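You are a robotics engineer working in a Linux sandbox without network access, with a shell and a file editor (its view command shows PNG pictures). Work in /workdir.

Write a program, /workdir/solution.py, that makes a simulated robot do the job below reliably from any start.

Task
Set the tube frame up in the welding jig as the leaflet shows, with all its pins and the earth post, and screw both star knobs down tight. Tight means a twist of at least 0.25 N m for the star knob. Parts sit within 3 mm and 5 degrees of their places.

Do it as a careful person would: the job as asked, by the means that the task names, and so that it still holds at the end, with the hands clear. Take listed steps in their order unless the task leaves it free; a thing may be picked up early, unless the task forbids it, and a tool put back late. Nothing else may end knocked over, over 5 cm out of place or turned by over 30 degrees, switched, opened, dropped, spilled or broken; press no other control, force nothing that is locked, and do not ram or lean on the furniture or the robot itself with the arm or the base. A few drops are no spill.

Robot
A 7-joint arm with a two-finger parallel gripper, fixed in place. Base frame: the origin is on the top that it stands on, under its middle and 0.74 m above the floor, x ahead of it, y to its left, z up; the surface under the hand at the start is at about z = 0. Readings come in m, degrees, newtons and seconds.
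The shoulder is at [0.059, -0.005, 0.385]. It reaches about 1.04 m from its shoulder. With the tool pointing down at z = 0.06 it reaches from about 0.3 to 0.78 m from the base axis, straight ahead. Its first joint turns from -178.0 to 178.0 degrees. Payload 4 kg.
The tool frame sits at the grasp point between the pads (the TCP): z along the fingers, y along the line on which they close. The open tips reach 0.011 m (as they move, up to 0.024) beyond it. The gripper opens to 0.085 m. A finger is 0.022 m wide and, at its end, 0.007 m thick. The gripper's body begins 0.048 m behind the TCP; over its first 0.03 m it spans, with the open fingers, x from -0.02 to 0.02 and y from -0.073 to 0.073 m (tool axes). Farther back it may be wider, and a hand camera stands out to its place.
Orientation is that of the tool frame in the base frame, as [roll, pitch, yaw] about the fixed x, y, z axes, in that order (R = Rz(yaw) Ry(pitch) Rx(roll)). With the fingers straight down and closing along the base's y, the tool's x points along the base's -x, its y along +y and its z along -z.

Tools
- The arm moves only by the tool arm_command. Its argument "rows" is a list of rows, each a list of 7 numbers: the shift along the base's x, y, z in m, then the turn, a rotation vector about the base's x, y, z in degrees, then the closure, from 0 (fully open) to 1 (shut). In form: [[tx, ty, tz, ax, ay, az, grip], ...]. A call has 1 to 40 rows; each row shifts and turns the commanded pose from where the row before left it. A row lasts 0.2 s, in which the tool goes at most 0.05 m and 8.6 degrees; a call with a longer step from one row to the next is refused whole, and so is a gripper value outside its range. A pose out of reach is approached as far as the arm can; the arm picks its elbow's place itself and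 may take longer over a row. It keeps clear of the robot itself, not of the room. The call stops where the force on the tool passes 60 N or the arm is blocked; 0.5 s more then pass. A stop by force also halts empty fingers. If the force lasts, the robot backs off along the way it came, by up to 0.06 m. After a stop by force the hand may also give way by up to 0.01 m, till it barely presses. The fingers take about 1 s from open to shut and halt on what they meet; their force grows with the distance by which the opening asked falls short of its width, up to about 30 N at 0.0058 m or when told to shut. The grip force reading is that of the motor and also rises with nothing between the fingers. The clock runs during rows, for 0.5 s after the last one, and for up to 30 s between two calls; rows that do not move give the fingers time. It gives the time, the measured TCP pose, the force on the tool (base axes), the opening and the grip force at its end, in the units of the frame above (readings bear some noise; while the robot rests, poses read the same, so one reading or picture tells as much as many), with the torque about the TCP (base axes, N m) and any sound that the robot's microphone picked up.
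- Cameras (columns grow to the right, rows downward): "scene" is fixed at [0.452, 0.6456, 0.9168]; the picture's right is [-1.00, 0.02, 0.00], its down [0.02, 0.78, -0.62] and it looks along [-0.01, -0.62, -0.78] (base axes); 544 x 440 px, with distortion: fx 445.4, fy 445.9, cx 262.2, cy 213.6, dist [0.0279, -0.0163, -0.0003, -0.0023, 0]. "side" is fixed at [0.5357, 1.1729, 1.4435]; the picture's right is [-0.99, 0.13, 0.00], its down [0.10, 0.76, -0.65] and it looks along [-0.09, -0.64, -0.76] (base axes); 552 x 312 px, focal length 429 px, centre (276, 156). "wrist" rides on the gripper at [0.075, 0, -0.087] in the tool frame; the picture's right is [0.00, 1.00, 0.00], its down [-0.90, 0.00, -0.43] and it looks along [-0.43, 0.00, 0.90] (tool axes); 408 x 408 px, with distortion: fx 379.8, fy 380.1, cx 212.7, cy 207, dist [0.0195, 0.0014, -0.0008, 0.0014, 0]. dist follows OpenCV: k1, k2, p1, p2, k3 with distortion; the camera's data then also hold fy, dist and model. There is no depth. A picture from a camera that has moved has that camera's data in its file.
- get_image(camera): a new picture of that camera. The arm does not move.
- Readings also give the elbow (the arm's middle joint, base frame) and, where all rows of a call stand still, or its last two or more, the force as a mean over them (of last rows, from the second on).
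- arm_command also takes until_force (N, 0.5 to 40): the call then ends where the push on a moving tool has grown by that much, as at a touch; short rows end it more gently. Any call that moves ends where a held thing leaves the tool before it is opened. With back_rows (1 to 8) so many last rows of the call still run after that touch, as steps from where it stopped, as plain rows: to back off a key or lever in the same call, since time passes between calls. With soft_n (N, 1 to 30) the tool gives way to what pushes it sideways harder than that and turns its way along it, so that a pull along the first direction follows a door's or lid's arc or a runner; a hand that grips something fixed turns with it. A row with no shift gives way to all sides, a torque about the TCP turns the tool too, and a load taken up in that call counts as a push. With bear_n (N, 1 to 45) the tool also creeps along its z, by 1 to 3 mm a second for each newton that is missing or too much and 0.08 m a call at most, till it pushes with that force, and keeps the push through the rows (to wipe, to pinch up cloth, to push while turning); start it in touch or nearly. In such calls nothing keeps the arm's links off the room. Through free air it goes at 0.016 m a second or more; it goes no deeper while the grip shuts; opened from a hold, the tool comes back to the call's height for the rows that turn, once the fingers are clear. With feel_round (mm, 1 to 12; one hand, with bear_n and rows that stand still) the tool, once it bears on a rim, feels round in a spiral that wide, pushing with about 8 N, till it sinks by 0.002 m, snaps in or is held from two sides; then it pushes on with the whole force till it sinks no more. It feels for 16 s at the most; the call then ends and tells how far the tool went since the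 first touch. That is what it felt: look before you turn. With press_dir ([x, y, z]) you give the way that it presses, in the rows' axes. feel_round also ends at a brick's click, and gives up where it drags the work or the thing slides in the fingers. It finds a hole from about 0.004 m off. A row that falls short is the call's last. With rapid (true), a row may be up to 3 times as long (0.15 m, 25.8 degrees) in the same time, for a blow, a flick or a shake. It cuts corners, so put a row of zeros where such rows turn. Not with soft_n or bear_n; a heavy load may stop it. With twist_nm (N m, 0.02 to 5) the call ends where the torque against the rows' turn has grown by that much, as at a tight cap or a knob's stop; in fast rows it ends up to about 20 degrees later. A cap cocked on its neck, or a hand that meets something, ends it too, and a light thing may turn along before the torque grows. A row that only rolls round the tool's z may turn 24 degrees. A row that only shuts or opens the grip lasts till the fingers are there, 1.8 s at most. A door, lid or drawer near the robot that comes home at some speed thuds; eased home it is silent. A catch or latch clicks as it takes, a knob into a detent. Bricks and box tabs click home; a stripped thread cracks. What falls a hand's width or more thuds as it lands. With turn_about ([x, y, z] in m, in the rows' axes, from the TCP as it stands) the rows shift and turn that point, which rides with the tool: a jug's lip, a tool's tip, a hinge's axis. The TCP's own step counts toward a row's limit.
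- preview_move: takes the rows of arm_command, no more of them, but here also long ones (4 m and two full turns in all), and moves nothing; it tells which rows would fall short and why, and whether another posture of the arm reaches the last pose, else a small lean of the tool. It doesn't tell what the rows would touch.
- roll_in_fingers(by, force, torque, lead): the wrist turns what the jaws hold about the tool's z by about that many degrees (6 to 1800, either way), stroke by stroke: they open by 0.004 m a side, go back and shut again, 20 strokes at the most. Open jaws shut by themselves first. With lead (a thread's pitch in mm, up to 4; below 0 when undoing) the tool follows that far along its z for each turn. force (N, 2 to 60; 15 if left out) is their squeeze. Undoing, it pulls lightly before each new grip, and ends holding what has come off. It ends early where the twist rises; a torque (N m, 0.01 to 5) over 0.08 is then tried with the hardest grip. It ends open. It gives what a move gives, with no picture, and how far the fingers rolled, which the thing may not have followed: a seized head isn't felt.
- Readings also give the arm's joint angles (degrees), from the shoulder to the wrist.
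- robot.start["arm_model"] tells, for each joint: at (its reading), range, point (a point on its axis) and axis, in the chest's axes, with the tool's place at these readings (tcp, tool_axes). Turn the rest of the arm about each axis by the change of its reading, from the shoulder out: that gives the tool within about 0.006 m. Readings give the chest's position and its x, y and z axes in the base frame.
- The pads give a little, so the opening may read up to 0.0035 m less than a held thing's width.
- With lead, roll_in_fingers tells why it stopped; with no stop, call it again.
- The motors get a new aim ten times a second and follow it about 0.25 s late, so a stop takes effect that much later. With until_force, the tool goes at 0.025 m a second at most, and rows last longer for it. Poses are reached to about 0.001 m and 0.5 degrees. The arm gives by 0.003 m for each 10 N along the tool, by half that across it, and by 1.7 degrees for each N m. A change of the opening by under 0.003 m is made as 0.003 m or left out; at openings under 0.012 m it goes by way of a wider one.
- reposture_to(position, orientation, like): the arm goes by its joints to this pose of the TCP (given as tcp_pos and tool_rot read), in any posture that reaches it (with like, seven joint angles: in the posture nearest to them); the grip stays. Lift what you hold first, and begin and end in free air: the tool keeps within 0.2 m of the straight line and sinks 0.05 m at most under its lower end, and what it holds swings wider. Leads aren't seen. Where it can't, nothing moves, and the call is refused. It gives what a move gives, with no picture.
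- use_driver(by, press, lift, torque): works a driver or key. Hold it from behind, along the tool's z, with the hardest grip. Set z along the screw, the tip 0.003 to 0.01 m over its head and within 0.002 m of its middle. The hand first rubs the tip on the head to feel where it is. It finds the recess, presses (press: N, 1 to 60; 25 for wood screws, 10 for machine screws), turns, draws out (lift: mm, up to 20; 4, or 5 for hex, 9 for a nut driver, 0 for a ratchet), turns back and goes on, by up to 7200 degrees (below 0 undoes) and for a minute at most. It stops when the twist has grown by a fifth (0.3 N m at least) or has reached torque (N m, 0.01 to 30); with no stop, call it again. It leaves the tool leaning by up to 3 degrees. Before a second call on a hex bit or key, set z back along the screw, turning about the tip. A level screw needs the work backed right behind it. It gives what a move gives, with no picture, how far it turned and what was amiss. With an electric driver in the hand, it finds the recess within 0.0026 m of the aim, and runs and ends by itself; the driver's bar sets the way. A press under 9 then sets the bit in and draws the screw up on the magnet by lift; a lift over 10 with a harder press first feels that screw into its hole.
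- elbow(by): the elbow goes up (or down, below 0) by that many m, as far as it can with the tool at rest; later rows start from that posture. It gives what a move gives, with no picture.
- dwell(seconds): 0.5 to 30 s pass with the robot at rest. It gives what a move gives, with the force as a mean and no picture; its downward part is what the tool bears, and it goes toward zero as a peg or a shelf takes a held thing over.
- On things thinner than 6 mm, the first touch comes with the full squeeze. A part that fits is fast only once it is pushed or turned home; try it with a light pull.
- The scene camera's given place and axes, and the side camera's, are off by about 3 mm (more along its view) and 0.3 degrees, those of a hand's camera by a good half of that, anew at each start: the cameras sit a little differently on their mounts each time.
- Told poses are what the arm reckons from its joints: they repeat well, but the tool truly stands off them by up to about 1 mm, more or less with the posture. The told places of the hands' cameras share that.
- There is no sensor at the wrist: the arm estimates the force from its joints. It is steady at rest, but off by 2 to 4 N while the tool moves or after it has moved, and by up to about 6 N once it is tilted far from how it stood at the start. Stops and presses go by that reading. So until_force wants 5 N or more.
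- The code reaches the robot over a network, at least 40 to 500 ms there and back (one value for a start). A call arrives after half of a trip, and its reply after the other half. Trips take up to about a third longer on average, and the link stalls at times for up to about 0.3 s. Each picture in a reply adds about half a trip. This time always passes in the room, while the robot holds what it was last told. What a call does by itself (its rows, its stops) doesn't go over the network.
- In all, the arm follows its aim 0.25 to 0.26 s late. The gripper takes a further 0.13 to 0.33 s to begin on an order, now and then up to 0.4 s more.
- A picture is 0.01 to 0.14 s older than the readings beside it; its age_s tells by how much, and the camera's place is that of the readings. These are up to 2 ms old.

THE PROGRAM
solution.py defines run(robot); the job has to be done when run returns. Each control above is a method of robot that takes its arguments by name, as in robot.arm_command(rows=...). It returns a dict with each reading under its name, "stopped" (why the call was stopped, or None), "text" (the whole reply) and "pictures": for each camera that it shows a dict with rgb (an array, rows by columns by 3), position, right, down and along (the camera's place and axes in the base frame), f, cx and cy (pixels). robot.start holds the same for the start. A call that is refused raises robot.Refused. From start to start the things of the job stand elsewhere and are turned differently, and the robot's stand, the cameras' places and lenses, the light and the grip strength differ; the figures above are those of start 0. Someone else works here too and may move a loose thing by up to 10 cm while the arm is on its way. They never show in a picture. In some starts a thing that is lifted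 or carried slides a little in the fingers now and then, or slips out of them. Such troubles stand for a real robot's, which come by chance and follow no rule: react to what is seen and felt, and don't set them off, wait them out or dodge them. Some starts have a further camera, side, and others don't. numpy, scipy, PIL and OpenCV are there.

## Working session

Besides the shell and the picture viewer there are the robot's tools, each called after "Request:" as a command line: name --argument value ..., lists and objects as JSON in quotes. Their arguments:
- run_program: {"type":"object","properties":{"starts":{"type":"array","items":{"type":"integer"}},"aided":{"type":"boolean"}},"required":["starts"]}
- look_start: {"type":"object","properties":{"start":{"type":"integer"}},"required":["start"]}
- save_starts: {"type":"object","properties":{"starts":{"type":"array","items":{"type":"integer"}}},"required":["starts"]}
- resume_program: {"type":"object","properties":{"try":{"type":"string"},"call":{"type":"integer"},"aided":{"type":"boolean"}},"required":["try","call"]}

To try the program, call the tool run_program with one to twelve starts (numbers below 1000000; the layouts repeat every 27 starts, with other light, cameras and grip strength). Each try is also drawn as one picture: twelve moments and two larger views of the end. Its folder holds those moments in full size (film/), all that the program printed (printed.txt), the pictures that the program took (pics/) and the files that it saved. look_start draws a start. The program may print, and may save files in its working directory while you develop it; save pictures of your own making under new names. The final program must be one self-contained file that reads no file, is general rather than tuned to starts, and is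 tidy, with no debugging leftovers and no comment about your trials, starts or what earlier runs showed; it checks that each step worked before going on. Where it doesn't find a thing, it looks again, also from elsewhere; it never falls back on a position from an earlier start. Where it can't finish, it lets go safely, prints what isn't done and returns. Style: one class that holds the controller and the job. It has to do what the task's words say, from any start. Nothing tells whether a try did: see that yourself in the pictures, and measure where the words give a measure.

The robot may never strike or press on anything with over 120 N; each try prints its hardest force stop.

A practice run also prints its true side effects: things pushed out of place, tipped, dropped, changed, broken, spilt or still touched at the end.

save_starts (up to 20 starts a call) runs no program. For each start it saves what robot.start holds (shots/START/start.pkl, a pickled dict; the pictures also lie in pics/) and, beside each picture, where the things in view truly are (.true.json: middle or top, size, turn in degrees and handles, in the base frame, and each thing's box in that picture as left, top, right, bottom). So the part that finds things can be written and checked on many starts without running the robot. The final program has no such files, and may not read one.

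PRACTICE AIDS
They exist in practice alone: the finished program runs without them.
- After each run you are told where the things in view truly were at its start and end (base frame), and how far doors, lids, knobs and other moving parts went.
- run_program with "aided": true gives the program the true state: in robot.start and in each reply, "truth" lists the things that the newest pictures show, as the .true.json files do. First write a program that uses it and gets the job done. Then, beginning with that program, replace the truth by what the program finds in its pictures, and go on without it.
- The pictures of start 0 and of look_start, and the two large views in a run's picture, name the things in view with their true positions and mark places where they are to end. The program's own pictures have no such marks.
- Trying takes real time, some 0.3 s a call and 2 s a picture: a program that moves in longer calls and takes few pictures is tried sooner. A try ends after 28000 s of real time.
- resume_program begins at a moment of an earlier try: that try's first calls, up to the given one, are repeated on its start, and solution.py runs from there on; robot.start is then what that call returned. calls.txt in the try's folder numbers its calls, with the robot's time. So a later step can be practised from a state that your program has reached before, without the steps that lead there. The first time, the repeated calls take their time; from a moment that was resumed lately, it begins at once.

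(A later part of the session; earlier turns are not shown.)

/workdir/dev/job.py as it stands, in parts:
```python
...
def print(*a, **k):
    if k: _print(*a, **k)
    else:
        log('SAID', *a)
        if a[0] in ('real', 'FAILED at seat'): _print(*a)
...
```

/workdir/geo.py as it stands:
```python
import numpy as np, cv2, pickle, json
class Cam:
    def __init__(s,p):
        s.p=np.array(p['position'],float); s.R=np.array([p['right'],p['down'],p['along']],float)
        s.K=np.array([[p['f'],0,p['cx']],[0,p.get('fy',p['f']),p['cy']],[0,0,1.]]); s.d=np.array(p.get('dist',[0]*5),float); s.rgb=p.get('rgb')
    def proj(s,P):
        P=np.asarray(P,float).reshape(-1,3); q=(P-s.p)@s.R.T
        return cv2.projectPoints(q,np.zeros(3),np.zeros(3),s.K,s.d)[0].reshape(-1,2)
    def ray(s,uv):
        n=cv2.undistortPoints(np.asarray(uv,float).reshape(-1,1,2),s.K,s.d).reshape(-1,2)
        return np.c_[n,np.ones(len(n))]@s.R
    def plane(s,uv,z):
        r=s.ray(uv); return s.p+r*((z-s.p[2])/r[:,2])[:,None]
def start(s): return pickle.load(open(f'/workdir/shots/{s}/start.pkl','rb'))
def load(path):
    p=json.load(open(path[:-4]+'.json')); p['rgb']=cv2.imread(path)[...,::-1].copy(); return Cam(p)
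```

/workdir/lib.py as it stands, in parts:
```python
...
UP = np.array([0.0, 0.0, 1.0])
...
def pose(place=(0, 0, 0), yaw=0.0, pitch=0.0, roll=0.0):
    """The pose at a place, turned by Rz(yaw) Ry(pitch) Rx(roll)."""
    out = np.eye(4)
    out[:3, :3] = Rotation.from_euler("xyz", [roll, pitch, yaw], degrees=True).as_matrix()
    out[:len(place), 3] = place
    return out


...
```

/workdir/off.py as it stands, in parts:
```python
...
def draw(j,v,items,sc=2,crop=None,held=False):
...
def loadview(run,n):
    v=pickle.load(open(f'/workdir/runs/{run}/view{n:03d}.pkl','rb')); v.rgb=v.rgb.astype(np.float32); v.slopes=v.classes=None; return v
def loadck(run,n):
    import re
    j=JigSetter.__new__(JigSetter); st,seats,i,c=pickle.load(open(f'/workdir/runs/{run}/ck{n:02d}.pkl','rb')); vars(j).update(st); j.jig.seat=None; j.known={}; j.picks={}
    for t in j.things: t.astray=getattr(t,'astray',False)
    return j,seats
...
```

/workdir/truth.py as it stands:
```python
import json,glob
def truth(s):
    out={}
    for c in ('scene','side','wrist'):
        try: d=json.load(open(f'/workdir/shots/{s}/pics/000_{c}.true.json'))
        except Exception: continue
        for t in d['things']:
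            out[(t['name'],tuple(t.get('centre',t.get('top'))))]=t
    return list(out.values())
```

Request:
run_program --starts '[0,3,4,7,8,10,11,14,20,22,25,26]' --aided true

```text
start 0: the program ran to its end; ended at 1407 s after 569 calls; force stops 0; side effects: none; picture: runs/025_start0/film.png
truly, at the start (base frame, m): short mitred tube middle [0.094, -0.335, 0.013], turned -47.0 degrees; long mitred tube middle [0.381, -0.2, 0.013], turned -134.0 degrees; cross tube middle [-0.068, -0.402, 0.013], turned 139.0 degrees; clamp bar middle [0.544, 0.05, 0.006], turned -43.0 degrees; short mitred tube middle [0.072, -0.426, 0.013], turned -41.0 degrees; long mitred tube middle [0.119, -0.248, 0.013], turned -44.0 degrees; cross tube middle [0.255, -0.479, 0.013], turned 47.0 degrees; clamp bar middle [0.777, 0.012, 0.006], turned 131.0 degrees; stop pin middle [0.421, 0.134, 0.02], turned 75.0 degrees; stop pin middle [0.453, 0.229, 0.02], turned 43.0 degrees; stop pin middle [0.533, 0.331, 0.02], turned -121.0 degrees; stop pin middle [0.692, -0.085, 0.02], turned 52.0 degrees; stop pin middle [0.739, -0.122, 0.02], turned 40.0 degrees; stop pin middle [0.541, 0.132, 0.02], turned -27.0 degrees; stop pin middle [0.329, 0.196, 0.02], turned 142.0 degrees; stop pin middle [0.346, 0.3, 0.02], turned 56.0 degrees
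truly, at the end (base frame, m): short mitred tube middle [0.244, -0.139, 0.053], turned -45.0 degrees; long mitred tube middle [0.279, 0.004, 0.053], turned -135.0 degrees; cross tube middle [0.386, 0.003, 0.053], turned 135.0 degrees; clamp bar middle [0.368, -0.014, 0.071], turned -45.0 degrees; short mitred tube middle [0.422, 0.039, 0.053], turned 135.0 degrees; long mitred tube middle [0.385, -0.105, 0.053], turned 45.0 degrees; cross tube middle [0.28, -0.102, 0.053], turned 135.0 degrees; clamp bar middle [0.297, -0.085, 0.071], turned -45.0 degrees; stop pin middle [0.332, 0.092, 0.042], turned 45.0 degrees; stop pin middle [0.474, -0.05, 0.042], turned 11.0 degrees; stop pin middle [0.226, -0.156, 0.042], turned 164.0 degrees; stop pin middle [0.403, 0.021, 0.042], turned 7.0 degrees; stop pin middle [0.439, 0.056, 0.042], turned -19.0 degrees; stop pin middle [0.333, -0.191, 0.042], turned -76.0 degrees; stop pin middle [0.191, -0.049, 0.042], turned 100.0 degrees; stop pin middle [0.262, -0.121, 0.042], turned 26.0 degrees
real 1466 calls 569

start 3: the program ran to its end; ended at 1644 s after 689 calls; force stops 0; side effects: none; picture: runs/025_start3/film.png
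truly, at the start (base frame, m): short mitred tube middle [0.109, -0.35, 0.013], turned -35.0 degrees; long mitred tube middle [0.214, -0.27, 0.013], turned -42.0 degrees; cross tube middle [0.167, -0.519, 0.013], turned -154.0 degrees; clamp bar middle [0.553, 0.057, 0.006], turned -49.0 degrees; short mitred tube middle [0.034, -0.464, 0.013], turned -163.0 degrees; long mitred tube middle [0.212, -0.358, 0.013], turned -42.0 degrees; cross tube middle [0.224, -0.599, 0.013], turned 73.0 degrees; clamp bar middle [0.639, 0.079, 0.006], turned -41.0 degrees; stop pin middle [0.655, -0.029, 0.02], turned -61.0 degrees; stop pin middle [0.37, 0.231, 0.02], turned 147.0 degrees; stop pin middle [0.512, 0.172, 0.02], turned -174.0 degrees; stop pin middle [0.845, 0.011, 0.02], turned -123.0 degrees; stop pin middle [0.804, 0.047, 0.02], turned -72.0 degrees; stop pin middle [0.575, 0.362, 0.02], turned 8.0 degrees; stop pin middle [0.754, 0.194, 0.02], turned -180.0 degrees; stop pin middle [0.367, 0.164, 0.02], turned -18.0 degrees
truly, at the end (base frame, m): short mitred tube middle [0.28, -0.173, 0.053], turned -45.0 degrees; long mitred tube middle [0.422, -0.138, 0.053], turned 45.0 degrees; cross tube middle [0.314, -0.138, 0.053], turned -45.0 degrees; clamp bar middle [0.332, -0.12, 0.071], turned -45.0 degrees; short mitred tube middle [0.456, 0.004, 0.053], turned 135.0 degrees; long mitred tube middle [0.314, -0.031, 0.053], turned -135.0 degrees; cross tube middle [0.42, -0.032, 0.053], turned 135.0 degrees; clamp bar middle [0.403, -0.05, 0.071], turned -45.0 degrees; stop pin middle [0.226, -0.085, 0.042], turned -101.0 degrees; stop pin middle [0.439, -0.014, 0.042], turned -123.0 degrees; stop pin middle [0.368, 0.057, 0.042], turned -168.0 degrees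; stop pin middle [0.262, -0.191, 0.042], turned -93.0 degrees; stop pin middle [0.368, -0.226, 0.042], turned -102.0 degrees; stop pin middle [0.297, -0.155, 0.042], turned -36.0 degrees; stop pin middle [0.51, -0.085, 0.042], turned 147.0 degrees; stop pin middle [0.474, 0.021, 0.042], turned 140.0 degrees
real 1722 calls 689

start 4: the program ran to its end; ended at 1453 s after 569 calls; force stops 0; side effects: none; picture: runs/025_start4/film.png
truly, at the start (base frame, m): short mitred tube middle [0.337, -0.266, 0.013], turned -5.0 degrees; long mitred tube middle [0.464, -0.155, 0.013], turned 1.0 degrees; cross tube middle [0.46, -0.305, 0.013], turned -90.0 degrees; clamp bar middle [0.404, 0.321, 0.006], turned 6.0 degrees; short mitred tube middle [0.225, -0.391, 0.013], turned 115.0 degrees; long mitred tube middle [0.376, -0.205, 0.013], turned 0.0 degrees; cross tube middle [0.603, -0.311, 0.013], turned -137.0 degrees; clamp bar middle [0.397, 0.403, 0.006], turned 6.0 degrees; stop pin middle [0.16, 0.553, 0.02], turned 130.0 degrees; stop pin middle [0.267, 0.589, 0.02], turned 70.0 degrees; stop pin middle [0.482, 0.625, 0.02], turned 80.0 degrees; stop pin middle [0.063, 0.259, 0.02], turned 158.0 degrees; stop pin middle [0.131, 0.49, 0.02], turned -158.0 degrees; stop pin middle [0.107, 0.395, 0.02], turned -90.0 degrees; stop pin middle [0.611, 0.408, 0.02], turned -123.0 degrees; stop pin middle [0.564, 0.389, 0.02], turned 155.0 degrees
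truly, at the end (base frame, m): short mitred tube middle [0.32, -0.025, 0.053], turned 0.0 degrees; long mitred tube middle [0.396, 0.1, 0.053], turned 90.0 degrees; cross tube middle [0.32, 0.025, 0.053], turned 0.0 degrees; clamp bar middle [0.319, 0.05, 0.071], turned 0.0 degrees; short mitred tube middle [0.321, 0.226, 0.053], turned 180.0 degrees; long mitred tube middle [0.244, 0.101, 0.053], turned -90.0 degrees; cross tube middle [0.32, 0.175, 0.053], turned -180.0 degrees; clamp bar middle [0.32, 0.15, 0.071], turned 0.0 degrees; stop pin middle [0.32, -0.05, 0.042], turned 25.0 degrees; stop pin middle [0.32, 0.2, 0.042], turned 40.0 degrees; stop pin middle [0.32, 0.25, 0.042], turned 66.0 degrees; stop pin middle [0.22, 0.0, 0.042], turned 113.0 degrees; stop pin middle [0.32, 0.0, 0.042], turned 142.0 degrees; stop pin middle [0.22, 0.2, 0.042], turned -146.0 degrees; stop pin middle [0.42, 0.2, 0.042], turned -123.0 degrees; stop pin middle [0.42, 0.0, 0.042], turned 97.0 degrees
real 1623 calls 569

start 7: the program ran to its end; ended at 1461 s after 550 calls; force stops 0; side effects: none; picture: runs/025_start7/film.png
truly, at the start (base frame, m): short mitred tube middle [0.379, -0.233, 0.013], turned 117.0 degrees; long mitred tube middle [0.349, -0.026, 0.013], turned -7.0 degrees; cross tube middle [0.634, -0.184, 0.013], turned -168.0 degrees; clamp bar middle [0.466, 0.344, 0.006], turned 89.0 degrees; short mitred tube middle [0.195, -0.236, 0.013], turned -89.0 degrees; long mitred tube middle [0.353, -0.106, 0.013], turned 1.0 degrees; cross tube middle [0.569, -0.323, 0.013], turned -19.0 degrees; clamp bar middle [0.058, 0.414, 0.006], turned 72.0 degrees; stop pin middle [0.22, 0.406, 0.02], turned 51.0 degrees; stop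 pin middle [0.542, 0.689, 0.02], turned 2.0 degrees; stop pin middle [0.363, 0.673, 0.02], turned -168.0 degrees; stop pin middle [0.46, 0.558, 0.026], turned -83.0 degrees; stop pin middle [0.535, 0.563, 0.02], turned 37.0 degrees; stop pin middle [0.365, 0.515, 0.02], turned -37.0 degrees; stop pin middle [0.387, 0.394, 0.02], turned -170.0 degrees; stop pin middle [0.526, 0.491, 0.02], turned 26.0 degrees
truly, at the end (base frame, m): short mitred tube middle [0.32, 0.075, 0.053], turned 0.0 degrees; long mitred tube middle [0.396, 0.199, 0.053], turned 90.0 degrees; cross tube middle [0.32, 0.125, 0.053], turned -180.0 degrees; clamp bar middle [0.32, 0.25, 0.071], turned 0.0 degrees; short mitred tube middle [0.32, 0.326, 0.053], turned -180.0 degrees; long mitred tube middle [0.244, 0.2, 0.053], turned -90.0 degrees; cross tube middle [0.32, 0.275, 0.053], turned 0.0 degrees; clamp bar middle [0.32, 0.15, 0.071], turned 0.0 degrees; stop pin middle [0.22, 0.1, 0.042], turned 6.0 degrees; stop pin middle [0.32, 0.35, 0.042], turned 3.0 degrees; stop pin middle [0.32, 0.05, 0.042], turned -153.0 degrees; stop pin middle [0.32, 0.3, 0.042], turned -98.0 degrees; stop pin middle [0.32, 0.1, 0.042], turned 53.0 degrees; stop pin middle [0.42, 0.1, 0.042], turned -113.0 degrees; stop pin middle [0.22, 0.3, 0.042], turned 176.0 degrees; stop pin middle [0.42, 0.3, 0.042], turned 29.0 degrees
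real 1512 calls 550

start 8: the program ran to its end; ended at 1531 s after 613 calls; force stops 0; side effects: jig earth is still touched; picture: runs/025_start8/film.png
truly, at the start (base frame, m): short mitred tube middle [0.13, -0.357, 0.013], turned -49.0 degrees; long mitred tube middle [0.175, -0.234, 0.013], turned -41.0 degrees; cross tube middle [-0.01, -0.236, 0.013], turned 105.0 degrees; clamp bar middle [0.593, 0.082, 0.006], turned -45.0 degrees; short mitred tube middle [0.107, -0.434, 0.013], turned -43.0 degrees; long mitred tube middle [0.146, -0.291, 0.013], turned -46.0 degrees; cross tube middle [0.335, -0.494, 0.013], turned 67.0 degrees; clamp bar middle [0.797, 0.002, 0.006], turned 179.0 degrees; stop pin middle [0.314, 0.198, 0.02], turned 146.0 degrees; stop pin middle [0.325, 0.068, 0.02], turned -26.0 degrees; stop pin middle [0.399, 0.157, 0.02], turned -87.0 degrees; stop pin middle [0.578, 0.344, 0.02], turned -113.0 degrees; stop pin middle [0.53, 0.031, 0.012], turned -161.0 degrees; stop pin middle [0.441, 0.222, 0.02], turned 163.0 degrees; stop pin middle [0.713, 0.325, 0.02], turned 142.0 degrees; stop pin middle [0.556, -0.107, 0.02], turned -92.0 degrees
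truly, at the end (base frame, m): short mitred tube middle [0.28, -0.174, 0.053], turned -45.0 degrees; long mitred tube middle [0.42, -0.14, 0.053], turned 45.0 degrees; cross tube middle [0.315, -0.139, 0.053], turned 135.0 degrees; clamp bar middle [0.403, -0.049, 0.071], turned -45.0 degrees; short mitred tube middle [0.456, 0.003, 0.053], turned 135.0 degrees; long mitred tube middle [0.314, -0.031, 0.053], turned -135.0 degrees; cross tube middle [0.421, -0.032, 0.053], turned 135.0 degrees; clamp bar middle [0.333, -0.12, 0.071], turned 135.0 degrees; stop pin middle [0.368, -0.226, 0.042], turned 71.0 degrees; stop pin middle [0.438, -0.014, 0.042], turned 19.0 degrees; stop pin middle [0.368, 0.057, 0.042], turned -116.0 degrees; stop pin middle [0.297, -0.156, 0.042], turned -158.0 degrees; stop pin middle [0.474, 0.021, 0.042], turned -49.0 degrees; stop pin middle [0.509, -0.085, 0.042], turned 123.0 degrees; stop pin middle [0.262, -0.191, 0.042], turned 112.0 degrees; stop pin middle [0.226, -0.085, 0.042], turned -79.0 degrees
FAILED at seat 18 <run_path>.Setback: the post did not get to its place
real 1662 calls 612

start 10: the program ran to its end; ended at 1473 s after 639 calls; force stops 0; side effects: none; picture: runs/025_start10/film.png
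truly, at the start (base frame, m): short mitred tube middle [0.122, -0.247, 0.013], turned 97.0 degrees; long mitred tube middle [0.253, -0.074, 0.013], turned -4.0 degrees; cross tube middle [0.411, -0.279, 0.013], turned -101.0 degrees; clamp bar middle [0.335, 0.374, 0.006], turned -6.0 degrees; short mitred tube middle [0.276, -0.387, 0.013], turned -116.0 degrees; long mitred tube middle [0.315, -0.149, 0.013], turned 3.0 degrees; cross tube middle [0.496, -0.21, 0.013], turned 99.0 degrees; clamp bar middle [0.325, 0.451, 0.006], turned 13.0 degrees; stop pin middle [0.608, 0.455, 0.02], turned 59.0 degrees; stop pin middle [0.114, 0.544, 0.02], turned 126.0 degrees; stop pin middle [0.362, 0.658, 0.02], turned 174.0 degrees; stop pin middle [0.292, 0.671, 0.02], turned 141.0 degrees; stop pin middle [0.176, 0.557, 0.02], turned 75.0 degrees; stop pin middle [0.414, 0.3, 0.02], turned -131.0 degrees; stop pin middle [0.101, 0.466, 0.02], turned -5.0 degrees; stop pin middle [0.2, 0.688, 0.02], turned -141.0 degrees
truly, at the end (base frame, m): short mitred tube middle [0.27, 0.025, 0.053], turned 0.0 degrees; long mitred tube middle [0.346, 0.151, 0.053], turned 90.0 degrees; cross tube middle [0.27, 0.225, 0.053], turned 0.0 degrees; clamp bar middle [0.27, 0.1, 0.071], turned 0.0 degrees; short mitred tube middle [0.27, 0.276, 0.053], turned -180.0 degrees; long mitred tube middle [0.194, 0.15, 0.053], turned -90.0 degrees; cross tube middle [0.271, 0.075, 0.053], turned 180.0 degrees; clamp bar middle [0.269, 0.2, 0.071], turned 0.0 degrees; stop pin middle [0.37, 0.25, 0.042], turned 56.0 degrees; stop pin middle [0.37, 0.05, 0.042], turned 35.0 degrees; stop pin middle [0.27, 0.25, 0.042], turned 159.0 degrees; stop pin middle [0.27, 0.05, 0.042], turned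 -144.0 degrees; stop pin middle [0.27, 0.3, 0.042], turned 135.0 degrees; stop pin middle [0.17, 0.25, 0.042], turned -40.0 degrees; stop pin middle [0.17, 0.05, 0.042], turned -65.0 degrees; stop pin middle [0.27, 0.0, 0.042], turned -141.0 degrees
real 1573 calls 639

start 11: the program ran to its end; ended at 1368 s after 588 calls; force stops 0; side effects: none; picture: runs/025_start11/film.png
truly, at the start (base frame, m): short mitred tube middle [0.271, -0.226, 0.013], turned -2.0 degrees; long mitred tube middle [0.369, -0.08, 0.013], turned -2.0 degrees; cross tube middle [0.426, -0.296, 0.013], turned 110.0 degrees; clamp bar middle [0.474, 0.615, 0.006], turned -178.0 degrees; short mitred tube middle [0.291, -0.371, 0.013], turned -145.0 degrees; long mitred tube middle [0.356, -0.143, 0.013], turned 3.0 degrees; cross tube middle [0.578, -0.286, 0.013], turned 156.0 degrees; clamp bar middle [0.538, 0.47, 0.006], turned 85.0 degrees; stop pin middle [0.519, 0.673, 0.02], turned -3.0 degrees; stop pin middle [0.16, 0.322, 0.02], turned 19.0 degrees; stop pin middle [0.316, 0.38, 0.02], turned 122.0 degrees; stop pin middle [0.195, 0.427, 0.02], turned 133.0 degrees; stop pin middle [0.333, 0.604, 0.02], turned 42.0 degrees; stop pin middle [0.096, 0.514, 0.02], turned -170.0 degrees; stop pin middle [0.103, 0.563, 0.02], turned -60.0 degrees; stop pin middle [0.201, 0.56, 0.02], turned 19.0 degrees
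truly, at the end (base frame, m): short mitred tube middle [0.32, 0.024, 0.053], turned 0.0 degrees; long mitred tube middle [0.396, 0.15, 0.053], turned 90.0 degrees; cross tube middle [0.32, 0.075, 0.053], turned -180.0 degrees; clamp bar middle [0.319, 0.2, 0.071], turned 180.0 degrees; short mitred tube middle [0.32, 0.275, 0.053], turned 180.0 degrees; long mitred tube middle [0.244, 0.15, 0.053], turned -90.0 degrees; cross tube middle [0.32, 0.225, 0.053], turned -180.0 degrees; clamp bar middle [0.32, 0.1, 0.071], turned 0.0 degrees; stop pin middle [0.32, 0.3, 0.042], turned 27.0 degrees; stop pin middle [0.22, 0.25, 0.042], turned -40.0 degrees; stop pin middle [0.22, 0.05, 0.042], turned 78.0 degrees; stop pin middle [0.42, 0.05, 0.042], turned 75.0 degrees; stop pin middle [0.32, 0.0, 0.042], turned -48.0 degrees; stop pin middle [0.32, 0.05, 0.042], turned 115.0 degrees; stop pin middle [0.32, 0.25, 0.042], turned -105.0 degrees; stop pin middle [0.42, 0.25, 0.042], turned 19.0 degrees
real 1520 calls 588

start 14: the program ran to its end; ended at 1546 s after 550 calls; force stops 0; side effects: none; picture: runs/025_start14/film.png
truly, at the start (base frame, m): short mitred tube middle [0.146, -0.392, 0.013], turned -43.0 degrees; long mitred tube middle [0.232, -0.281, 0.013], turned -40.0 degrees; cross tube middle [-0.039, -0.405, 0.013], turned -36.0 degrees; clamp bar middle [0.606, 0.005, 0.006], turned 142.0 degrees; short mitred tube middle [0.074, -0.385, 0.013], turned -45.0 degrees; long mitred tube middle [0.167, -0.313, 0.013], turned -52.0 degrees; cross tube middle [0.328, -0.5, 0.013], turned 0.0 degrees; clamp bar middle [0.635, 0.061, 0.006], turned -44.0 degrees; stop pin middle [0.788, 0.207, 0.02], turned -166.0 degrees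; stop pin middle [0.508, 0.32, 0.02], turned -72.0 degrees; stop pin middle [0.533, 0.176, 0.012], turned -47.0 degrees; stop pin middle [0.744, -0.09, 0.02], turned 11.0 degrees; stop pin middle [0.732, 0.256, 0.02], turned -53.0 degrees; stop pin middle [0.474, 0.116, 0.02], turned -66.0 degrees; stop pin middle [0.832, -0.029, 0.02], turned -158.0 degrees; stop pin middle [0.579, -0.076, 0.02], turned 103.0 degrees
truly, at the end (base frame, m): short mitred tube middle [0.28, -0.173, 0.053], turned -45.0 degrees; long mitred tube middle [0.422, -0.138, 0.053], turned 45.0 degrees; cross tube middle [0.421, -0.031, 0.053], turned -45.0 degrees; clamp bar middle [0.333, -0.121, 0.071], turned 135.0 degrees; short mitred tube middle [0.456, 0.004, 0.053], turned 135.0 degrees; long mitred tube middle [0.315, -0.03, 0.053], turned -135.0 degrees; cross tube middle [0.315, -0.138, 0.053], turned 135.0 degrees; clamp bar middle [0.402, -0.049, 0.071], turned -45.0 degrees; stop pin middle [0.439, -0.014, 0.042], turned 179.0 degrees; stop pin middle [0.509, -0.085, 0.042], turned -115.0 degrees; stop pin middle [0.474, 0.021, 0.042], turned 131.0 degrees; stop pin middle [0.368, -0.226, 0.042], turned -19.0 degrees; stop pin middle [0.297, -0.156, 0.042], turned -83.0 degrees; stop pin middle [0.226, -0.085, 0.042], turned -111.0 degrees; stop pin middle [0.261, -0.191, 0.042], turned 97.0 degrees; stop pin middle [0.368, 0.057, 0.042], turned 169.0 degrees
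real 1560 calls 550

start 20: the program ran to its end; ended at 1754 s after 752 calls; force stops 0; side effects: none; picture: runs/025_start20/film.png
truly, at the start (base frame, m): short mitred tube middle [0.365, -0.187, 0.013], turned 2.0 degrees; long mitred tube middle [0.376, -0.032, 0.013], turned 8.0 degrees; cross tube middle [0.578, -0.16, 0.013], turned -134.0 degrees; clamp bar middle [0.369, 0.44, 0.006], turned 7.0 degrees; short mitred tube middle [0.213, -0.317, 0.013], turned -59.0 degrees; long mitred tube middle [0.36, -0.118, 0.013], turned 1.0 degrees; cross tube middle [0.523, -0.291, 0.013], turned 109.0 degrees; clamp bar middle [0.443, 0.726, 0.006], turned 178.0 degrees; stop pin middle [0.137, 0.692, 0.02], turned 62.0 degrees; stop pin middle [0.553, 0.517, 0.02], turned -175.0 degrees; stop pin middle [0.111, 0.632, 0.02], turned 124.0 degrees; stop pin middle [0.504, 0.496, 0.02], turned 65.0 degrees; stop pin middle [0.567, 0.599, 0.02], turned 100.0 degrees; stop pin middle [0.21, 0.734, 0.02], turned 103.0 degrees; stop pin middle [0.542, 0.449, 0.02], turned -178.0 degrees; stop pin middle [0.071, 0.421, 0.02], turned -44.0 degrees
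truly, at the end (base frame, m): 
real 1800 calls 751

start 22: the program ran to its end; ended at 1638 s after 637 calls; force stops 0; side effects: jig short0 is still touched; picture: runs/025_start22/film.png
truly, at the start (base frame, m): short mitred tube middle [0.364, -0.37, 0.013], turned -165.0 degrees; long mitred tube middle [0.275, -0.084, 0.013], turned -6.0 degrees; cross tube middle [0.471, -0.218, 0.013], turned -110.0 degrees; clamp bar middle [0.376, 0.375, 0.006], turned -7.0 degrees; short mitred tube middle [0.172, -0.276, 0.013], turned 12.0 degrees; long mitred tube middle [0.241, -0.172, 0.013], turned -8.0 degrees; cross tube middle [0.541, -0.229, 0.013], turned -84.0 degrees; clamp bar middle [0.395, 0.436, 0.006], turned -178.0 degrees; stop pin middle [0.109, 0.57, 0.02], turned -138.0 degrees; stop pin middle [0.286, 0.653, 0.02], turned -148.0 degrees; stop pin middle [0.54, 0.589, 0.02], turned -138.0 degrees; stop pin middle [0.206, 0.392, 0.02], turned 93.0 degrees; stop pin middle [0.029, 0.471, 0.02], turned 159.0 degrees; stop pin middle [0.12, 0.255, 0.02], turned -139.0 degrees; stop pin middle [0.176, 0.588, 0.02], turned 113.0 degrees; stop pin middle [0.076, 0.353, 0.02], turned 106.0 degrees
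truly, at the end (base frame, m): short mitred tube middle [0.269, 0.275, 0.146], turned -180.0 degrees; long mitred tube middle [0.346, 0.17, 0.053], turned 90.0 degrees; cross tube middle [0.471, -0.218, 0.013], turned -110.0 degrees; clamp bar middle [0.376, 0.375, 0.006], turned -7.0 degrees; short mitred tube middle [0.27, 0.025, 0.053], turned 0.0 degrees; long mitred tube middle [0.195, 0.148, 0.053], turned -90.0 degrees; cross tube middle [0.541, -0.229, 0.013], turned -84.0 degrees; clamp bar middle [0.395, 0.436, 0.006], turned -178.0 degrees; stop pin middle [0.37, 0.05, 0.042], turned 146.0 degrees; stop pin middle [0.37, 0.25, 0.042], turned -172.0 degrees; stop pin middle [0.27, 0.25, 0.042], turned -143.0 degrees; stop pin middle [0.17, 0.05, 0.042], turned 48.0 degrees; stop pin middle [0.27, 0.0, 0.042], turned 129.0 degrees; stop pin middle [0.27, 0.3, 0.042], turned 86.0 degrees; stop pin middle [0.17, 0.25, 0.042], turned 66.0 degrees; stop pin middle [0.27, 0.05, 0.042], turned 135.0 degrees
FAILED at seat 11 <run_path>.Setback: the short did not get to its place
real 1729 calls 634

start 25: the program ran to its end; ended at 1409 s after 574 calls; force stops 0; side effects: none; picture: runs/025_start25/film.png
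truly, at the start (base frame, m): short mitred tube middle [0.213, -0.261, 0.013], turned -2.0 degrees; long mitred tube middle [0.398, -0.158, 0.013], turned 0.0 degrees; cross tube middle [0.501, -0.386, 0.013], turned 74.0 degrees; clamp bar middle [0.403, 0.342, 0.006], turned 1.0 degrees; short mitred tube middle [0.288, -0.42, 0.013], turned 149.0 degrees; long mitred tube middle [0.387, -0.201, 0.013], turned -1.0 degrees; cross tube middle [0.604, -0.228, 0.013], turned 52.0 degrees; clamp bar middle [0.48, 0.398, 0.006], turned -4.0 degrees; stop pin middle [0.084, 0.507, 0.02], turned 79.0 degrees; stop pin middle [0.281, 0.567, 0.012], turned -174.0 degrees; stop pin middle [0.196, 0.606, 0.02], turned 42.0 degrees; stop pin middle [0.46, 0.599, 0.02], turned 10.0 degrees; stop pin middle [0.482, 0.228, 0.02], turned -45.0 degrees; stop pin middle [0.36, 0.512, 0.026], turned 96.0 degrees; stop pin middle [0.199, 0.451, 0.02], turned -9.0 degrees; stop pin middle [0.15, 0.284, 0.02], turned -113.0 degrees
truly, at the end (base frame, m): short mitred tube middle [0.321, -0.026, 0.053], turned 0.0 degrees; long mitred tube middle [0.396, 0.101, 0.053], turned 90.0 degrees; cross tube middle [0.32, 0.175, 0.053], turned 180.0 degrees; clamp bar middle [0.32, 0.05, 0.071], turned 0.0 degrees; short mitred tube middle [0.32, 0.225, 0.053], turned -180.0 degrees; long mitred tube middle [0.244, 0.101, 0.053], turned -90.0 degrees; cross tube middle [0.32, 0.025, 0.053], turned 0.0 degrees; clamp bar middle [0.32, 0.151, 0.071], turned 0.0 degrees; stop pin middle [0.42, 0.2, 0.042], turned 5.0 degrees; stop pin middle [0.32, 0.25, 0.042], turned -177.0 degrees; stop pin middle [0.32, -0.05, 0.042], turned -93.0 degrees; stop pin middle [0.32, 0.0, 0.042], turned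 25.0 degrees; stop pin middle [0.22, 0.0, 0.042], turned -90.0 degrees; stop pin middle [0.32, 0.2, 0.042], turned 81.0 degrees; stop pin middle [0.42, 0.0, 0.042], turned -54.0 degrees; stop pin middle [0.22, 0.2, 0.042], turned 170.0 degrees
real 1623 calls 574

start 26: the program ran to its end; ended at 1392 s after 557 calls; force stops 0; side effects: none; picture: runs/025_start26/film.png
truly, at the start (base frame, m): short mitred tube middle [0.325, -0.16, 0.013], turned 0.0 degrees; long mitred tube middle [0.367, -0.035, 0.013], turned 5.0 degrees; cross tube middle [0.43, -0.244, 0.013], turned -27.0 degrees; clamp bar middle [0.419, 0.426, 0.006], turned -6.0 degrees; short mitred tube middle [0.257, -0.305, 0.013], turned 31.0 degrees; long mitred tube middle [0.35, -0.102, 0.013], turned 5.0 degrees; cross tube middle [0.57, -0.085, 0.013], turned 92.0 degrees; clamp bar middle [0.437, 0.499, 0.006], turned 2.0 degrees; stop pin middle [0.297, 0.68, 0.02], turned 4.0 degrees; stop pin middle [0.177, 0.247, 0.02], turned -16.0 degrees; stop pin middle [0.422, 0.703, 0.02], turned 51.0 degrees; stop pin middle [0.286, 0.39, 0.02], turned -159.0 degrees; stop pin middle [0.576, 0.575, 0.02], turned 54.0 degrees; stop pin middle [0.214, 0.689, 0.02], turned 115.0 degrees; stop pin middle [0.475, 0.284, 0.02], turned -172.0 degrees; stop pin middle [0.61, 0.476, 0.02], turned 62.0 degrees
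truly, at the end (base frame, m): short mitred tube middle [0.32, 0.075, 0.053], turned 0.0 degrees; long mitred tube middle [0.396, 0.2, 0.053], turned 90.0 degrees; cross tube middle [0.321, 0.275, 0.053], turned 0.0 degrees; clamp bar middle [0.319, 0.151, 0.071], turned 0.0 degrees; short mitred tube middle [0.32, 0.325, 0.053], turned -180.0 degrees; long mitred tube middle [0.244, 0.199, 0.053], turned -90.0 degrees; cross tube middle [0.32, 0.124, 0.053], turned -180.0 degrees; clamp bar middle [0.319, 0.25, 0.071], turned 0.0 degrees; stop pin middle [0.42, 0.1, 0.042], turned -56.0 degrees; stop pin middle [0.22, 0.3, 0.042], turned -123.0 degrees; stop pin middle [0.32, 0.3, 0.042], turned 80.0 degrees; stop pin middle [0.32, 0.1, 0.042], turned 141.0 degrees; stop pin middle [0.32, 0.05, 0.042], turned 100.0 degrees; stop pin middle [0.42, 0.3, 0.042], turned 84.0 degrees; stop pin middle [0.22, 0.1, 0.042], turned 53.0 degrees; stop pin middle [0.32, 0.35, 0.042], turned 152.0 degrees
real 1583 calls 557
```

```bash
cd /workdir; python3 said.py 025; grep -h "SEEN" runs/025_*/log.txt | awk '{print $2,$3,$NF}' | sort | awk '{k=$1" "$2; if(!(k in a)){a[k]=$3}; b[k]=$3; n[k]++} END{for(k in a) print k,n[k],a[k],b[k]}' | sort; cat brief.py
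```

```text
025_start0 16:SCREW True; 17:SCREW True
025_start3 0:miss; 2:slip; 6:slip; 7:slip; 12:slip; 16:SCREW True; 17:SCREW True
025_start4 11:it does not lie in its place; 16:SCREW True; 17:SCREW True
025_start7 16:SCREW True; 17:SCREW True
025_start8 16:SCREW True; 17:SCREW True; 18:miss x4; 18:FAILED at seat 18 the post did not get to its 
025_start10 16:SCREW True; 17:SCREW True
025_start11 10:slip; 11:slip; 16:SCREW True; 17:SCREW True
025_start14 10:it does not lie in its place; 16:SCREW True; 17:SCREW True
025_start20 0:slip x2; 12:slip x2; 16:SCREW True; 17:slip x2; 17:SCREW True; 18:slip
025_start22 7:slip; 8:slip; 8:gone; 9:slip; 11:ENTER False x2; 11:NOGO; 11:ENTER False x2; 11:NOGO; 11:ENTER False x2; 11:NOGO; 11:slip; 11:ENTER False x2; 11:NOGO; 11:ENTER False x2; 11:NOGO; 11:ENTER False x2; 11:NOGO; 11:ENTER False x2; 11:NOGO; 11:FAILED at seat 11 the short did not get to its
025_start25 16:SCREW True; 17:SCREW True
025_start26 13:miss; 16:SCREW True; 17:SCREW True; 18:gone
False short 2 0.65 0.69
True bar 22 0.64 0.76
True cross 22 0.72 0.81
True long 24 0.51 0.73
True pin 96 0.56 0.71
True post 10 0.54 0.59
True short 23 0.56 0.79
import sys,re
# usage: brief.py RUN [from_seat [to_seat]] : short log
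run=sys.argv[1]; a=int(sys.argv[2]) if len(sys.argv)>2 else 0; b=int(sys.argv[3]) if len(sys.argv)>3 else 99
on=False; L=open(f'/workdir/runs/{run}/log.txt').read().split('\n')
for i,l in enumerate(L):
    m=re.match(r'=== SEAT (\d+)',l)
    if m: on=a<=int(m.group(1))<=b
    if not on or l.startswith('      e') or l.startswith('  ') and not l.startswith('   REF') and not l.startswith('      '): continue
    if l.startswith(' #'):
        if 'STOP' in l or "'until_force': 20" in l or 'roll' in l or 'feel_round' in l:
            l=re.sub(r"'d': \[.*?\]",'',l); l=re.sub(r'-> \[.*?\] \[.*?\]','',l); l=l.replace('arm_com','').replace("'until_force'",'uf').replace('stopped in','').replace('the force on the','')[:110]+(L[i+1][5:] if L[i+1].startswith('      e') else '')
        else: continue
    print(re.sub(r' +',' ',l.replace('array','').replace("'",''))[:int(sys.argv[4]) if len(sys.argv)>4 else 170])
```

View /workdir/runs/025_start20/film.png

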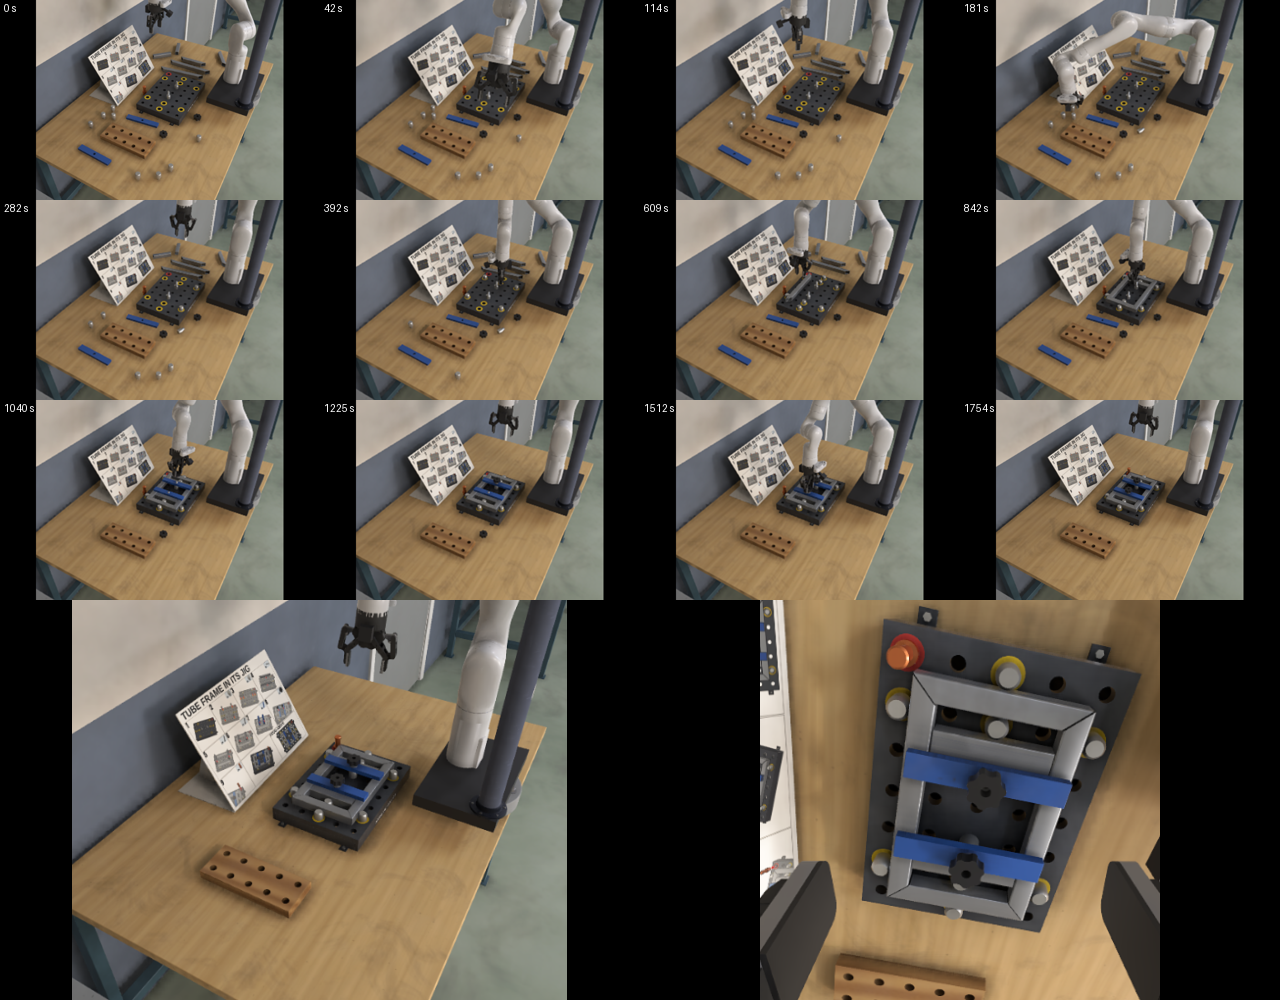

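```bash
cd /workdir && python3 - <<'E'
from off import *
for run in ('025_start20','025_start3'):
  print([(f[-7:-4],len(pickle.load(open(f,'rb')).truth or [])) for f in sorted(glob.glob(f'runs/{run}/view*.pkl'))][-14:])
E
cat runs/025_start20/printed.txt | tail -5 | cut -c1-300; python3 brief.py 025_start8 18 18 200 | head -40; python3 brief.py 025_start22 8 11 190 | head -70
```

```text
[('619', 0), ('678', 0), ('681', 0), ('684', 0), ('693', 0), ('695', 0), ('698', 0), ('707', 0), ('713', 0), ('726', 0), ('735', 0), ('742', 0), ('749', 0), ('751', 0)]
[('515', 16), ('574', 16), ('576', 16), ('580', 16), ('590', 16), ('597', 16), ('600', 16), ('607', 16), ('666', 16), ('668', 16), ('672', 16), ('680', 16), ('687', 16), ('689', 16)]
real 1800 calls 751
=== SEAT 18 post [150. 100. -18.] call 564
PLAN 2.2s (post, upright, ([628.7 , 106.52, 3.45]), seat, cost 2.3, tilt, 0, 0, open 42, hand, ([ 0. , -0. , 44.41]), 1)
RELOC 0.1s True post upright [630.07 106.65 3.45] yaw -135.0 like 0.49
SAID post: the fingers did not get hold of it
REVIEW 2.5s missing {}
PLAN 1.7s (post, upright, ([630.05, 106.34, 3.45]), seat, cost 2.5, tilt, 0, 0, open 42, hand, ([ 0. , -0. , 44.41]), 1)
RELOC 0.1s True post upright [630.59 106.45 3.45] yaw -135.0 like 0.50
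SAID post: the fingers did not get hold of it
REVIEW 2.5s missing {}
PLAN 1.9s (post, upright, ([630.77, 106.84, 3.45]), seat, cost 2.8, tilt, -10, -10, open 42, hand, ([ 5.74, -0. , 45.64]), 1)
RELOC 0.1s True post upright [631.43 107.09 3.45] yaw -135.0 like 0.49
SAID post: the fingers did not get hold of it
REVIEW 2.4s missing {}
PLAN 1.5s (post, upright, ([630.1 , 105.77, 3.45]), seat, cost 2.3, tilt, 0, 0, open 42, hand, ([ 0. , -0. , 44.41]), 1)
RELOC 0.1s True post upright [631.34 105.92 3.45] yaw -135.0 like 0.51
SAID post: the fingers did not get hold of it
Traceback (most recent call last):
<run_path>.Setback: the post did not get to its place

SAID FAILED at seat 18 <run_path>.Setback: the post did not get to its place
SAID real 1662 calls 612

=== SEAT 8 long [ 0. 75. 0.] call 249
PLAN 0.1s (long, upright, ([274.98, -83.28, 0.02]), seat, cost 0.4, tilt, -5, -5, open 43, hand, ([ 1.69, -0. , 32.18]), 1)
RELOC 0.0s True long upright [274.55 -84.78 0.02] yaw 173.7 like 0.50
 #256 t695 {} F [-0.7 0.4 0.5] gap 0.0 Tz -0.16 STOP row 5: the held thing left the tool; the commanded 
SAID long: it has slipped
REVIEW 2.1s missing {}
PLAN 0.1s (long, upright, ([ 270.81, -112.96, 0.02]), seat, cost 0.5, tilt, 0, 0, open 43, hand, ([-20. , -0. , 31.34]), 1)
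SAID long: it is no longer where it was
REVIEW 2.8s missing {}
PLAN 0.1s (long, upright, ([ 270.19, -113.22, 0.02]), seat, cost 0.3, tilt, 0, 0, open 43, hand, ([-20. , 0. , 31.34]), 1)
RELOC 0.0s True long upright [ 270.19 -113.22 0.02] yaw 173.7 like 0.41
HOLD [0. 0.19 2.25 0. 0.17 0.01] like 0.56
JIG [ 0.02 0.18 0.29 -0. 0. -0. ]
 #288 t773 {uf: 20, } F [-2.3 0.3 4.7] gap 24.9 Tz 0.08 e [-0.43 -0.38 1.87] [-0.03 0.11 0.12]
ENTER True
JIG [-0.05 -0.09 0.12 0. -0. -0. ]
SEEN True long [-0.54 0.97 0.13] 0.51
=== SEAT 9 long [ 0. -75. 0.] call 295
PLAN 7.4s (long, upright, ([ 240.96, -171.65, 0.02]), spot, cost 3.9, tilt, 0, 0, open 43, hand, ([-20. , 0. , 31.34]), 1)
RELOC 0.0s True long upright [ 239.19 -171.65 0.02] yaw 173.2 like 0.51
 #303 t820 {} F [-0.4 1. 1.5] gap 0.0 Tz -0.12 STOP row 5: the held thing left the tool; the commanded 
SAID long: it has slipped
REVIEW 5.0s missing {}
PLAN 7.2s (long, upright, ([ 241.04, -174.14, 0.02]), spot, cost 3.9, tilt, 0, 0, open 43, hand, ([-20. , 0. , 31.34]), 1)
RELOC 0.0s True long upright [ 241.57 -174.72 0.02] yaw 172.8 like 0.60
HOLD [-0. -0.1 1.09 -0. -0.22 -0.03] like 0.46
PLAN 1.3s (long, upright, ([ 319.92, -149.98, 0.02]), seat, cost 1.6, tilt, -5, -5, open 43, hand, ([-38.16, -0. , 35.67]), 1)
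RELOC 0.0s True long upright [ 319.36 -150.44 0.02] yaw -165.0 like 0.53
HOLD [-0.94 0.04 -0.01 -0. 0.67 -0.01] like 0.56
JIG [-0.11 0.18 -0.03 -0. 0. -0.05]
 #339 t914 {uf: 20, } F [ 1.7 -1.3 4.7] gap 24.9 Tz 0.01 e [0.39 0.59 1.71] [-0.34 -0. -0.02]
ENTER True
JIG [ 0.29 -0.51 0.01 0.02 0.01 0.01]
SEEN True long [0.93 1.08 0.14] 0.60
=== SEAT 10 short [125. 0. 0.] call 347
PLAN 0.5s (short, upright, ([ 172.47, -275.65, 0.02]), seat, cost 1.2, tilt, -10, -10, open 43, hand, ([-37.88, 0. , 40.07]), 1)
RELOC 0.0s True short upright [ 171.45 -275.74 0.02] yaw -167.8 like 0.59
HOLD [ 0.34 0.01 0.15 0.01 -1.07 0.01] like 0.48
JIG [-0.08 -0.07 0.51 0. -0. -0.04]
 #360 t964 {uf: 20, } F [ 0.2 -1.2 7.6] gap 24.9 Tz 0.02 e [0.32 0.43 1.34] [ 0.09 0.57 -0.13]
ENTER True
JIG [ 0.13 -0.55 0.28 0.02 0.01 -0.02]
SEEN True short [-0.54 0.01 -0.17] 0.74
=== SEAT 11 short [-125. 0. 0.] call 367
PLAN 0.0s (short, upright, ([ 364.52, -369.71, 0.02]), seat, cost 0.3, tilt, 0, 0, open 43, hand, ([-28. , -0. , 31.34]), 1)
RELOC 0.0s True short upright [ 365.05 -369.21 0.02] yaw 15.4 like 0.60
HOLD [-1.39 0.07 0.59 0.01 -0.39 0.02] like 0.55
JIG [-0.13 0.18 0.25 0. 0. -0.08]
 #382 t1018 {uf: 20, } F [-0.2 0. 1.2] gap 24.9 Tz -0.18 STOP row 10: tool changed by as much as was a e [ 0.23 1.02 18.95] [ 0.21 -0.21 0.24]
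ENTER False
HOLD [-0.96 -0.14 -0.24 -0. 9.66 -0.01] like 0.57
JIG [-0.03 0.04 0.3 0. -0. -0.03]
 #388 t1029 {uf: 20, } F [0.1 0.5 1. ] gap 24.9 Tz -0.10 STOP row 10: tool changed by as much as was aske e [ 0.66 1.06 18.71] [ 0.2 -0.17 0.36]
ENTER False
SAID short: it does not go into its place
 REFUSED reposture_to it found no way there; nothing moved [67.92842327391017, 44.17408671939802, -45.46359428695834, 131.8099544084372, -95.5628424232822, -30.12791155353932, -82.0991109192
GLIDE True [ 79. 40. -29. 131. -98. -19. -80.] [ 68. 44. -45. 132. -96. -30. -82.]
HOLD [-1.16 0.01 -0.91 0.01 9.74 0. ] like 0.63
REVIEW 1.9s missing {}
PLAN 1.1s (short, upright, ([ -9.81, 390.18, 0.02]), seat, cost 1.7, tilt, 0, 0, open 43, hand, ([-28. , -0. , 31.34]), 1)
RELOC 0.0s True short upright [ -9.85 390.42 0.02] yaw -79.8 like 0.64
HOLD [-0.16 -0.01 0.54 0.01 -0.25 -0. ] like 0.61
JIG [-0.13 -0.13 0.41 0. -0. -0.07]
 #423 t1120 {uf: 20, } F [-1.3 0. -0.8] gap 24.9 Tz 0.03 STOP row 10: tool changed by as much as was as e [ 0.29 0.59 19.52] [-0.09 -0.05 0.06]
ENTER False
HOLD [-0.91 -0.05 -0.14 -0. 9.75 0. ] like 0.59
JIG [-0.25 0.26 0.57 0. -0. -0.03]
 #429 t1131 {uf: 20, } F [ 0.5 -0.2 0.7] gap 24.9 Tz -0.10 STOP row 10: tool changed by as much as was a e [ 0.46 0.47 18.63] [ 0.2 -0.3 0.27]
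ENTER False
SAID short: it does not go into its placeException ignored on flushing sys.stdout:
BrokenPipeError: [Errno 32] Broken pipe
```

```bash
cd /workdir && cat t26.py; grep -A14 "=== SEAT 18" runs/025_start8/log.txt | grep -v "^      e" | cut -c1-210 | tail -8; sed -n '/=== SEAT 8/,/=== SEAT 9/p' runs/025_start22/log.txt | grep image | tr '\n' ' '; python3 - <<'E'
from off import *
for n in (253,263,265,269,281):
    try: v=loadview('025_start22',n); print(n,[(t['centre'],t['yaw']) for t in v.truth if 'long' in t['name']])
    except Exception as e: print(n,e)
j,_=loadck('025_start8',18); print(j.level,[(t.kind,t.pose[:3,3],t.racked) for t in j.things if t.kind in('rack','post')])
E
```

```text
from off import *
import sys,glob
# views of a run with all known things drawn: RUN ck n...
run=sys.argv[1]; j,_=loadck(run,int(sys.argv[2])); ims=[]
ns=[int(a) for a in sys.argv[3:]] or sorted(int(f[-7:-4]) for f in glob.glob(f'runs/{run}/view*.pkl'))[:12]
for n in ns:
    v=loadview(run,n); v.camera=v.tool@j.mount
    im=draw(j,v,[(t.kind,t.pose) for t in j.things if t.kind not in('jig','unseen')],0.85 if len(ns)>6 else 1.13)
    cv2.putText(im,str(n),(5,15),0,.5,(255,255,255)); ims.append(im)
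c=4 if len(ns)>6 else 3
while len(ims)%c: ims.append(ims[0]*0)
cv2.imwrite('v/a.png',np.vstack([np.hstack(ims[i:i+c]) for i in range(0,len(ims),c)]))
 #566 t1439 repostu {} -> [628.4 106.6 132.6] [-179.9    0.1   45.3] F [ 0.3 -1.1  1.1] gap 42.3 Tz 0.05 q [10 53  0 76  0 51 35]  
 #567 image
RELOC 0.1s True post upright [630.07 106.65   3.45] yaw -135.0 like 0.49
 #568 t1441 arm_com {'d': [1.4, 0.1, -25.0, 0.0, 0.0, 0.0, 0.51]} -> [629.9 106.5 107.4] [-179.9    0.    45.2] F [ 1.  -1.4  0.4] gap 42.3 Tz 0.07   
 #569 t1445 arm_com {'until_force': 8, 'd': [0.0, 0.0, -60.0, 0.0, 0.0, 0.0, 0.51]} -> [630.4 106.4  48. ] [-179.9    0.    45.2] F [-0.6  0.4  1.8] gap 42.3 Tz -0.02   
 #570 t1446 arm_com {'d': [0.0, 0.0, 0.0, 0.0, 0.0, 0.0, 1.0]} -> [631.3 107.   50.4] [-179.9   -0.2   45.2] F [0.1 0.2 3.6] gap 19.2 Tz -0.07   
SAID post: the fingers did not get hold of it
 #571 t1448 arm_com {'d': [0.0, 0.0, 0.0, 0.0, 0.0, 0.0, 0.65]} -> [629.9 106.7  48. ] [-179.9   -0.1   45.2] F [ 0.6 -0.4  1.5] gap 30.1 Tz -0.04   
 #252 image  #263 image  #265 image  #268 image  #274 image  #276 image  #279 image  #286 image  #293 image  #295 image 253 [Errno 2] No such file or directory: '/workdir/runs/025_start22/view253.pkl'
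263 [([0.273, -0.113, 0.013], -7.0), ([0.241, -0.172, 0.013], -8.0)]
265 [([0.273, -0.113, 0.013], -7.0), ([0.241, -0.172, 0.013], -8.0)]
269 [Errno 2] No such file or directory: '/workdir/runs/025_start22/view269.pkl'
281 [Errno 2] No such file or directory: '/workdir/runs/025_start22/view281.pkl'
0.0034495877502640424 [('rack', array([0.6672, 0.1589, 0.0034]), False), ('post', array([0.6287, 0.1065, 0.0034]), False)]
```

```bash
cd /workdir && python3 - <<'E'
from off import *
j,_=loadck('025_start8',18); ims=[]
t=[t for t in j.things if t.kind=='post'][0]
for n in (567,):
    v=loadview('025_start8',n); ims.append(cv2.resize(draw(j,v,[('post',t.pose)],3,(t.pose[:3,3]+UP*0.03,75)),(450,450)))
    ims.append(cv2.resize(draw(j,v,[],3,(t.pose[:3,3]+UP*0.03,75)),(450,450)))
j2,_=loadck('025_start8',0)
v=loadview('025_start8',4); print([(x['name'],x['centre']) for x in v.truth][:3], j.jig.pose[:3,3])
ims.append(ims[0]*0)
j,_=loadck('025_start22',8)
for n in (263,265,279):
    v=loadview('025_start22',n); ts=[t for t in loadview('025_start22',279).things if t.kind=='long']
    ims.append(cv2.resize(draw(j,v,[(t.kind,t.pose) for t in ts],2),(450,450)))
cv2.imwrite('v/a.png',np.vstack([np.hstack(ims[:3]),np.hstack(ims[3:])]))
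import glob
for r in sorted(glob.glob('runs/025_*')): print(r[-7:],round(loadck(r[5:],0)[0].level*1000,2),end='; ')
E
```

```text
[('short mitred tube', [0.13, -0.357, 0.013]), ('long mitred tube', [0.175, -0.234, 0.013]), ('cross tube', [-0.01, -0.236, 0.013])] [ 0.3674 -0.0849  0.0434]
_start0 1.03; start10 0.63; start11 0.95; start14 -0.34; start20 0.94; start22 0.02; start25 -0.81; start26 -1.96; _start3 -0.1; _start4 -0.77; _start7 -1.17; _start8 3.45; 
```

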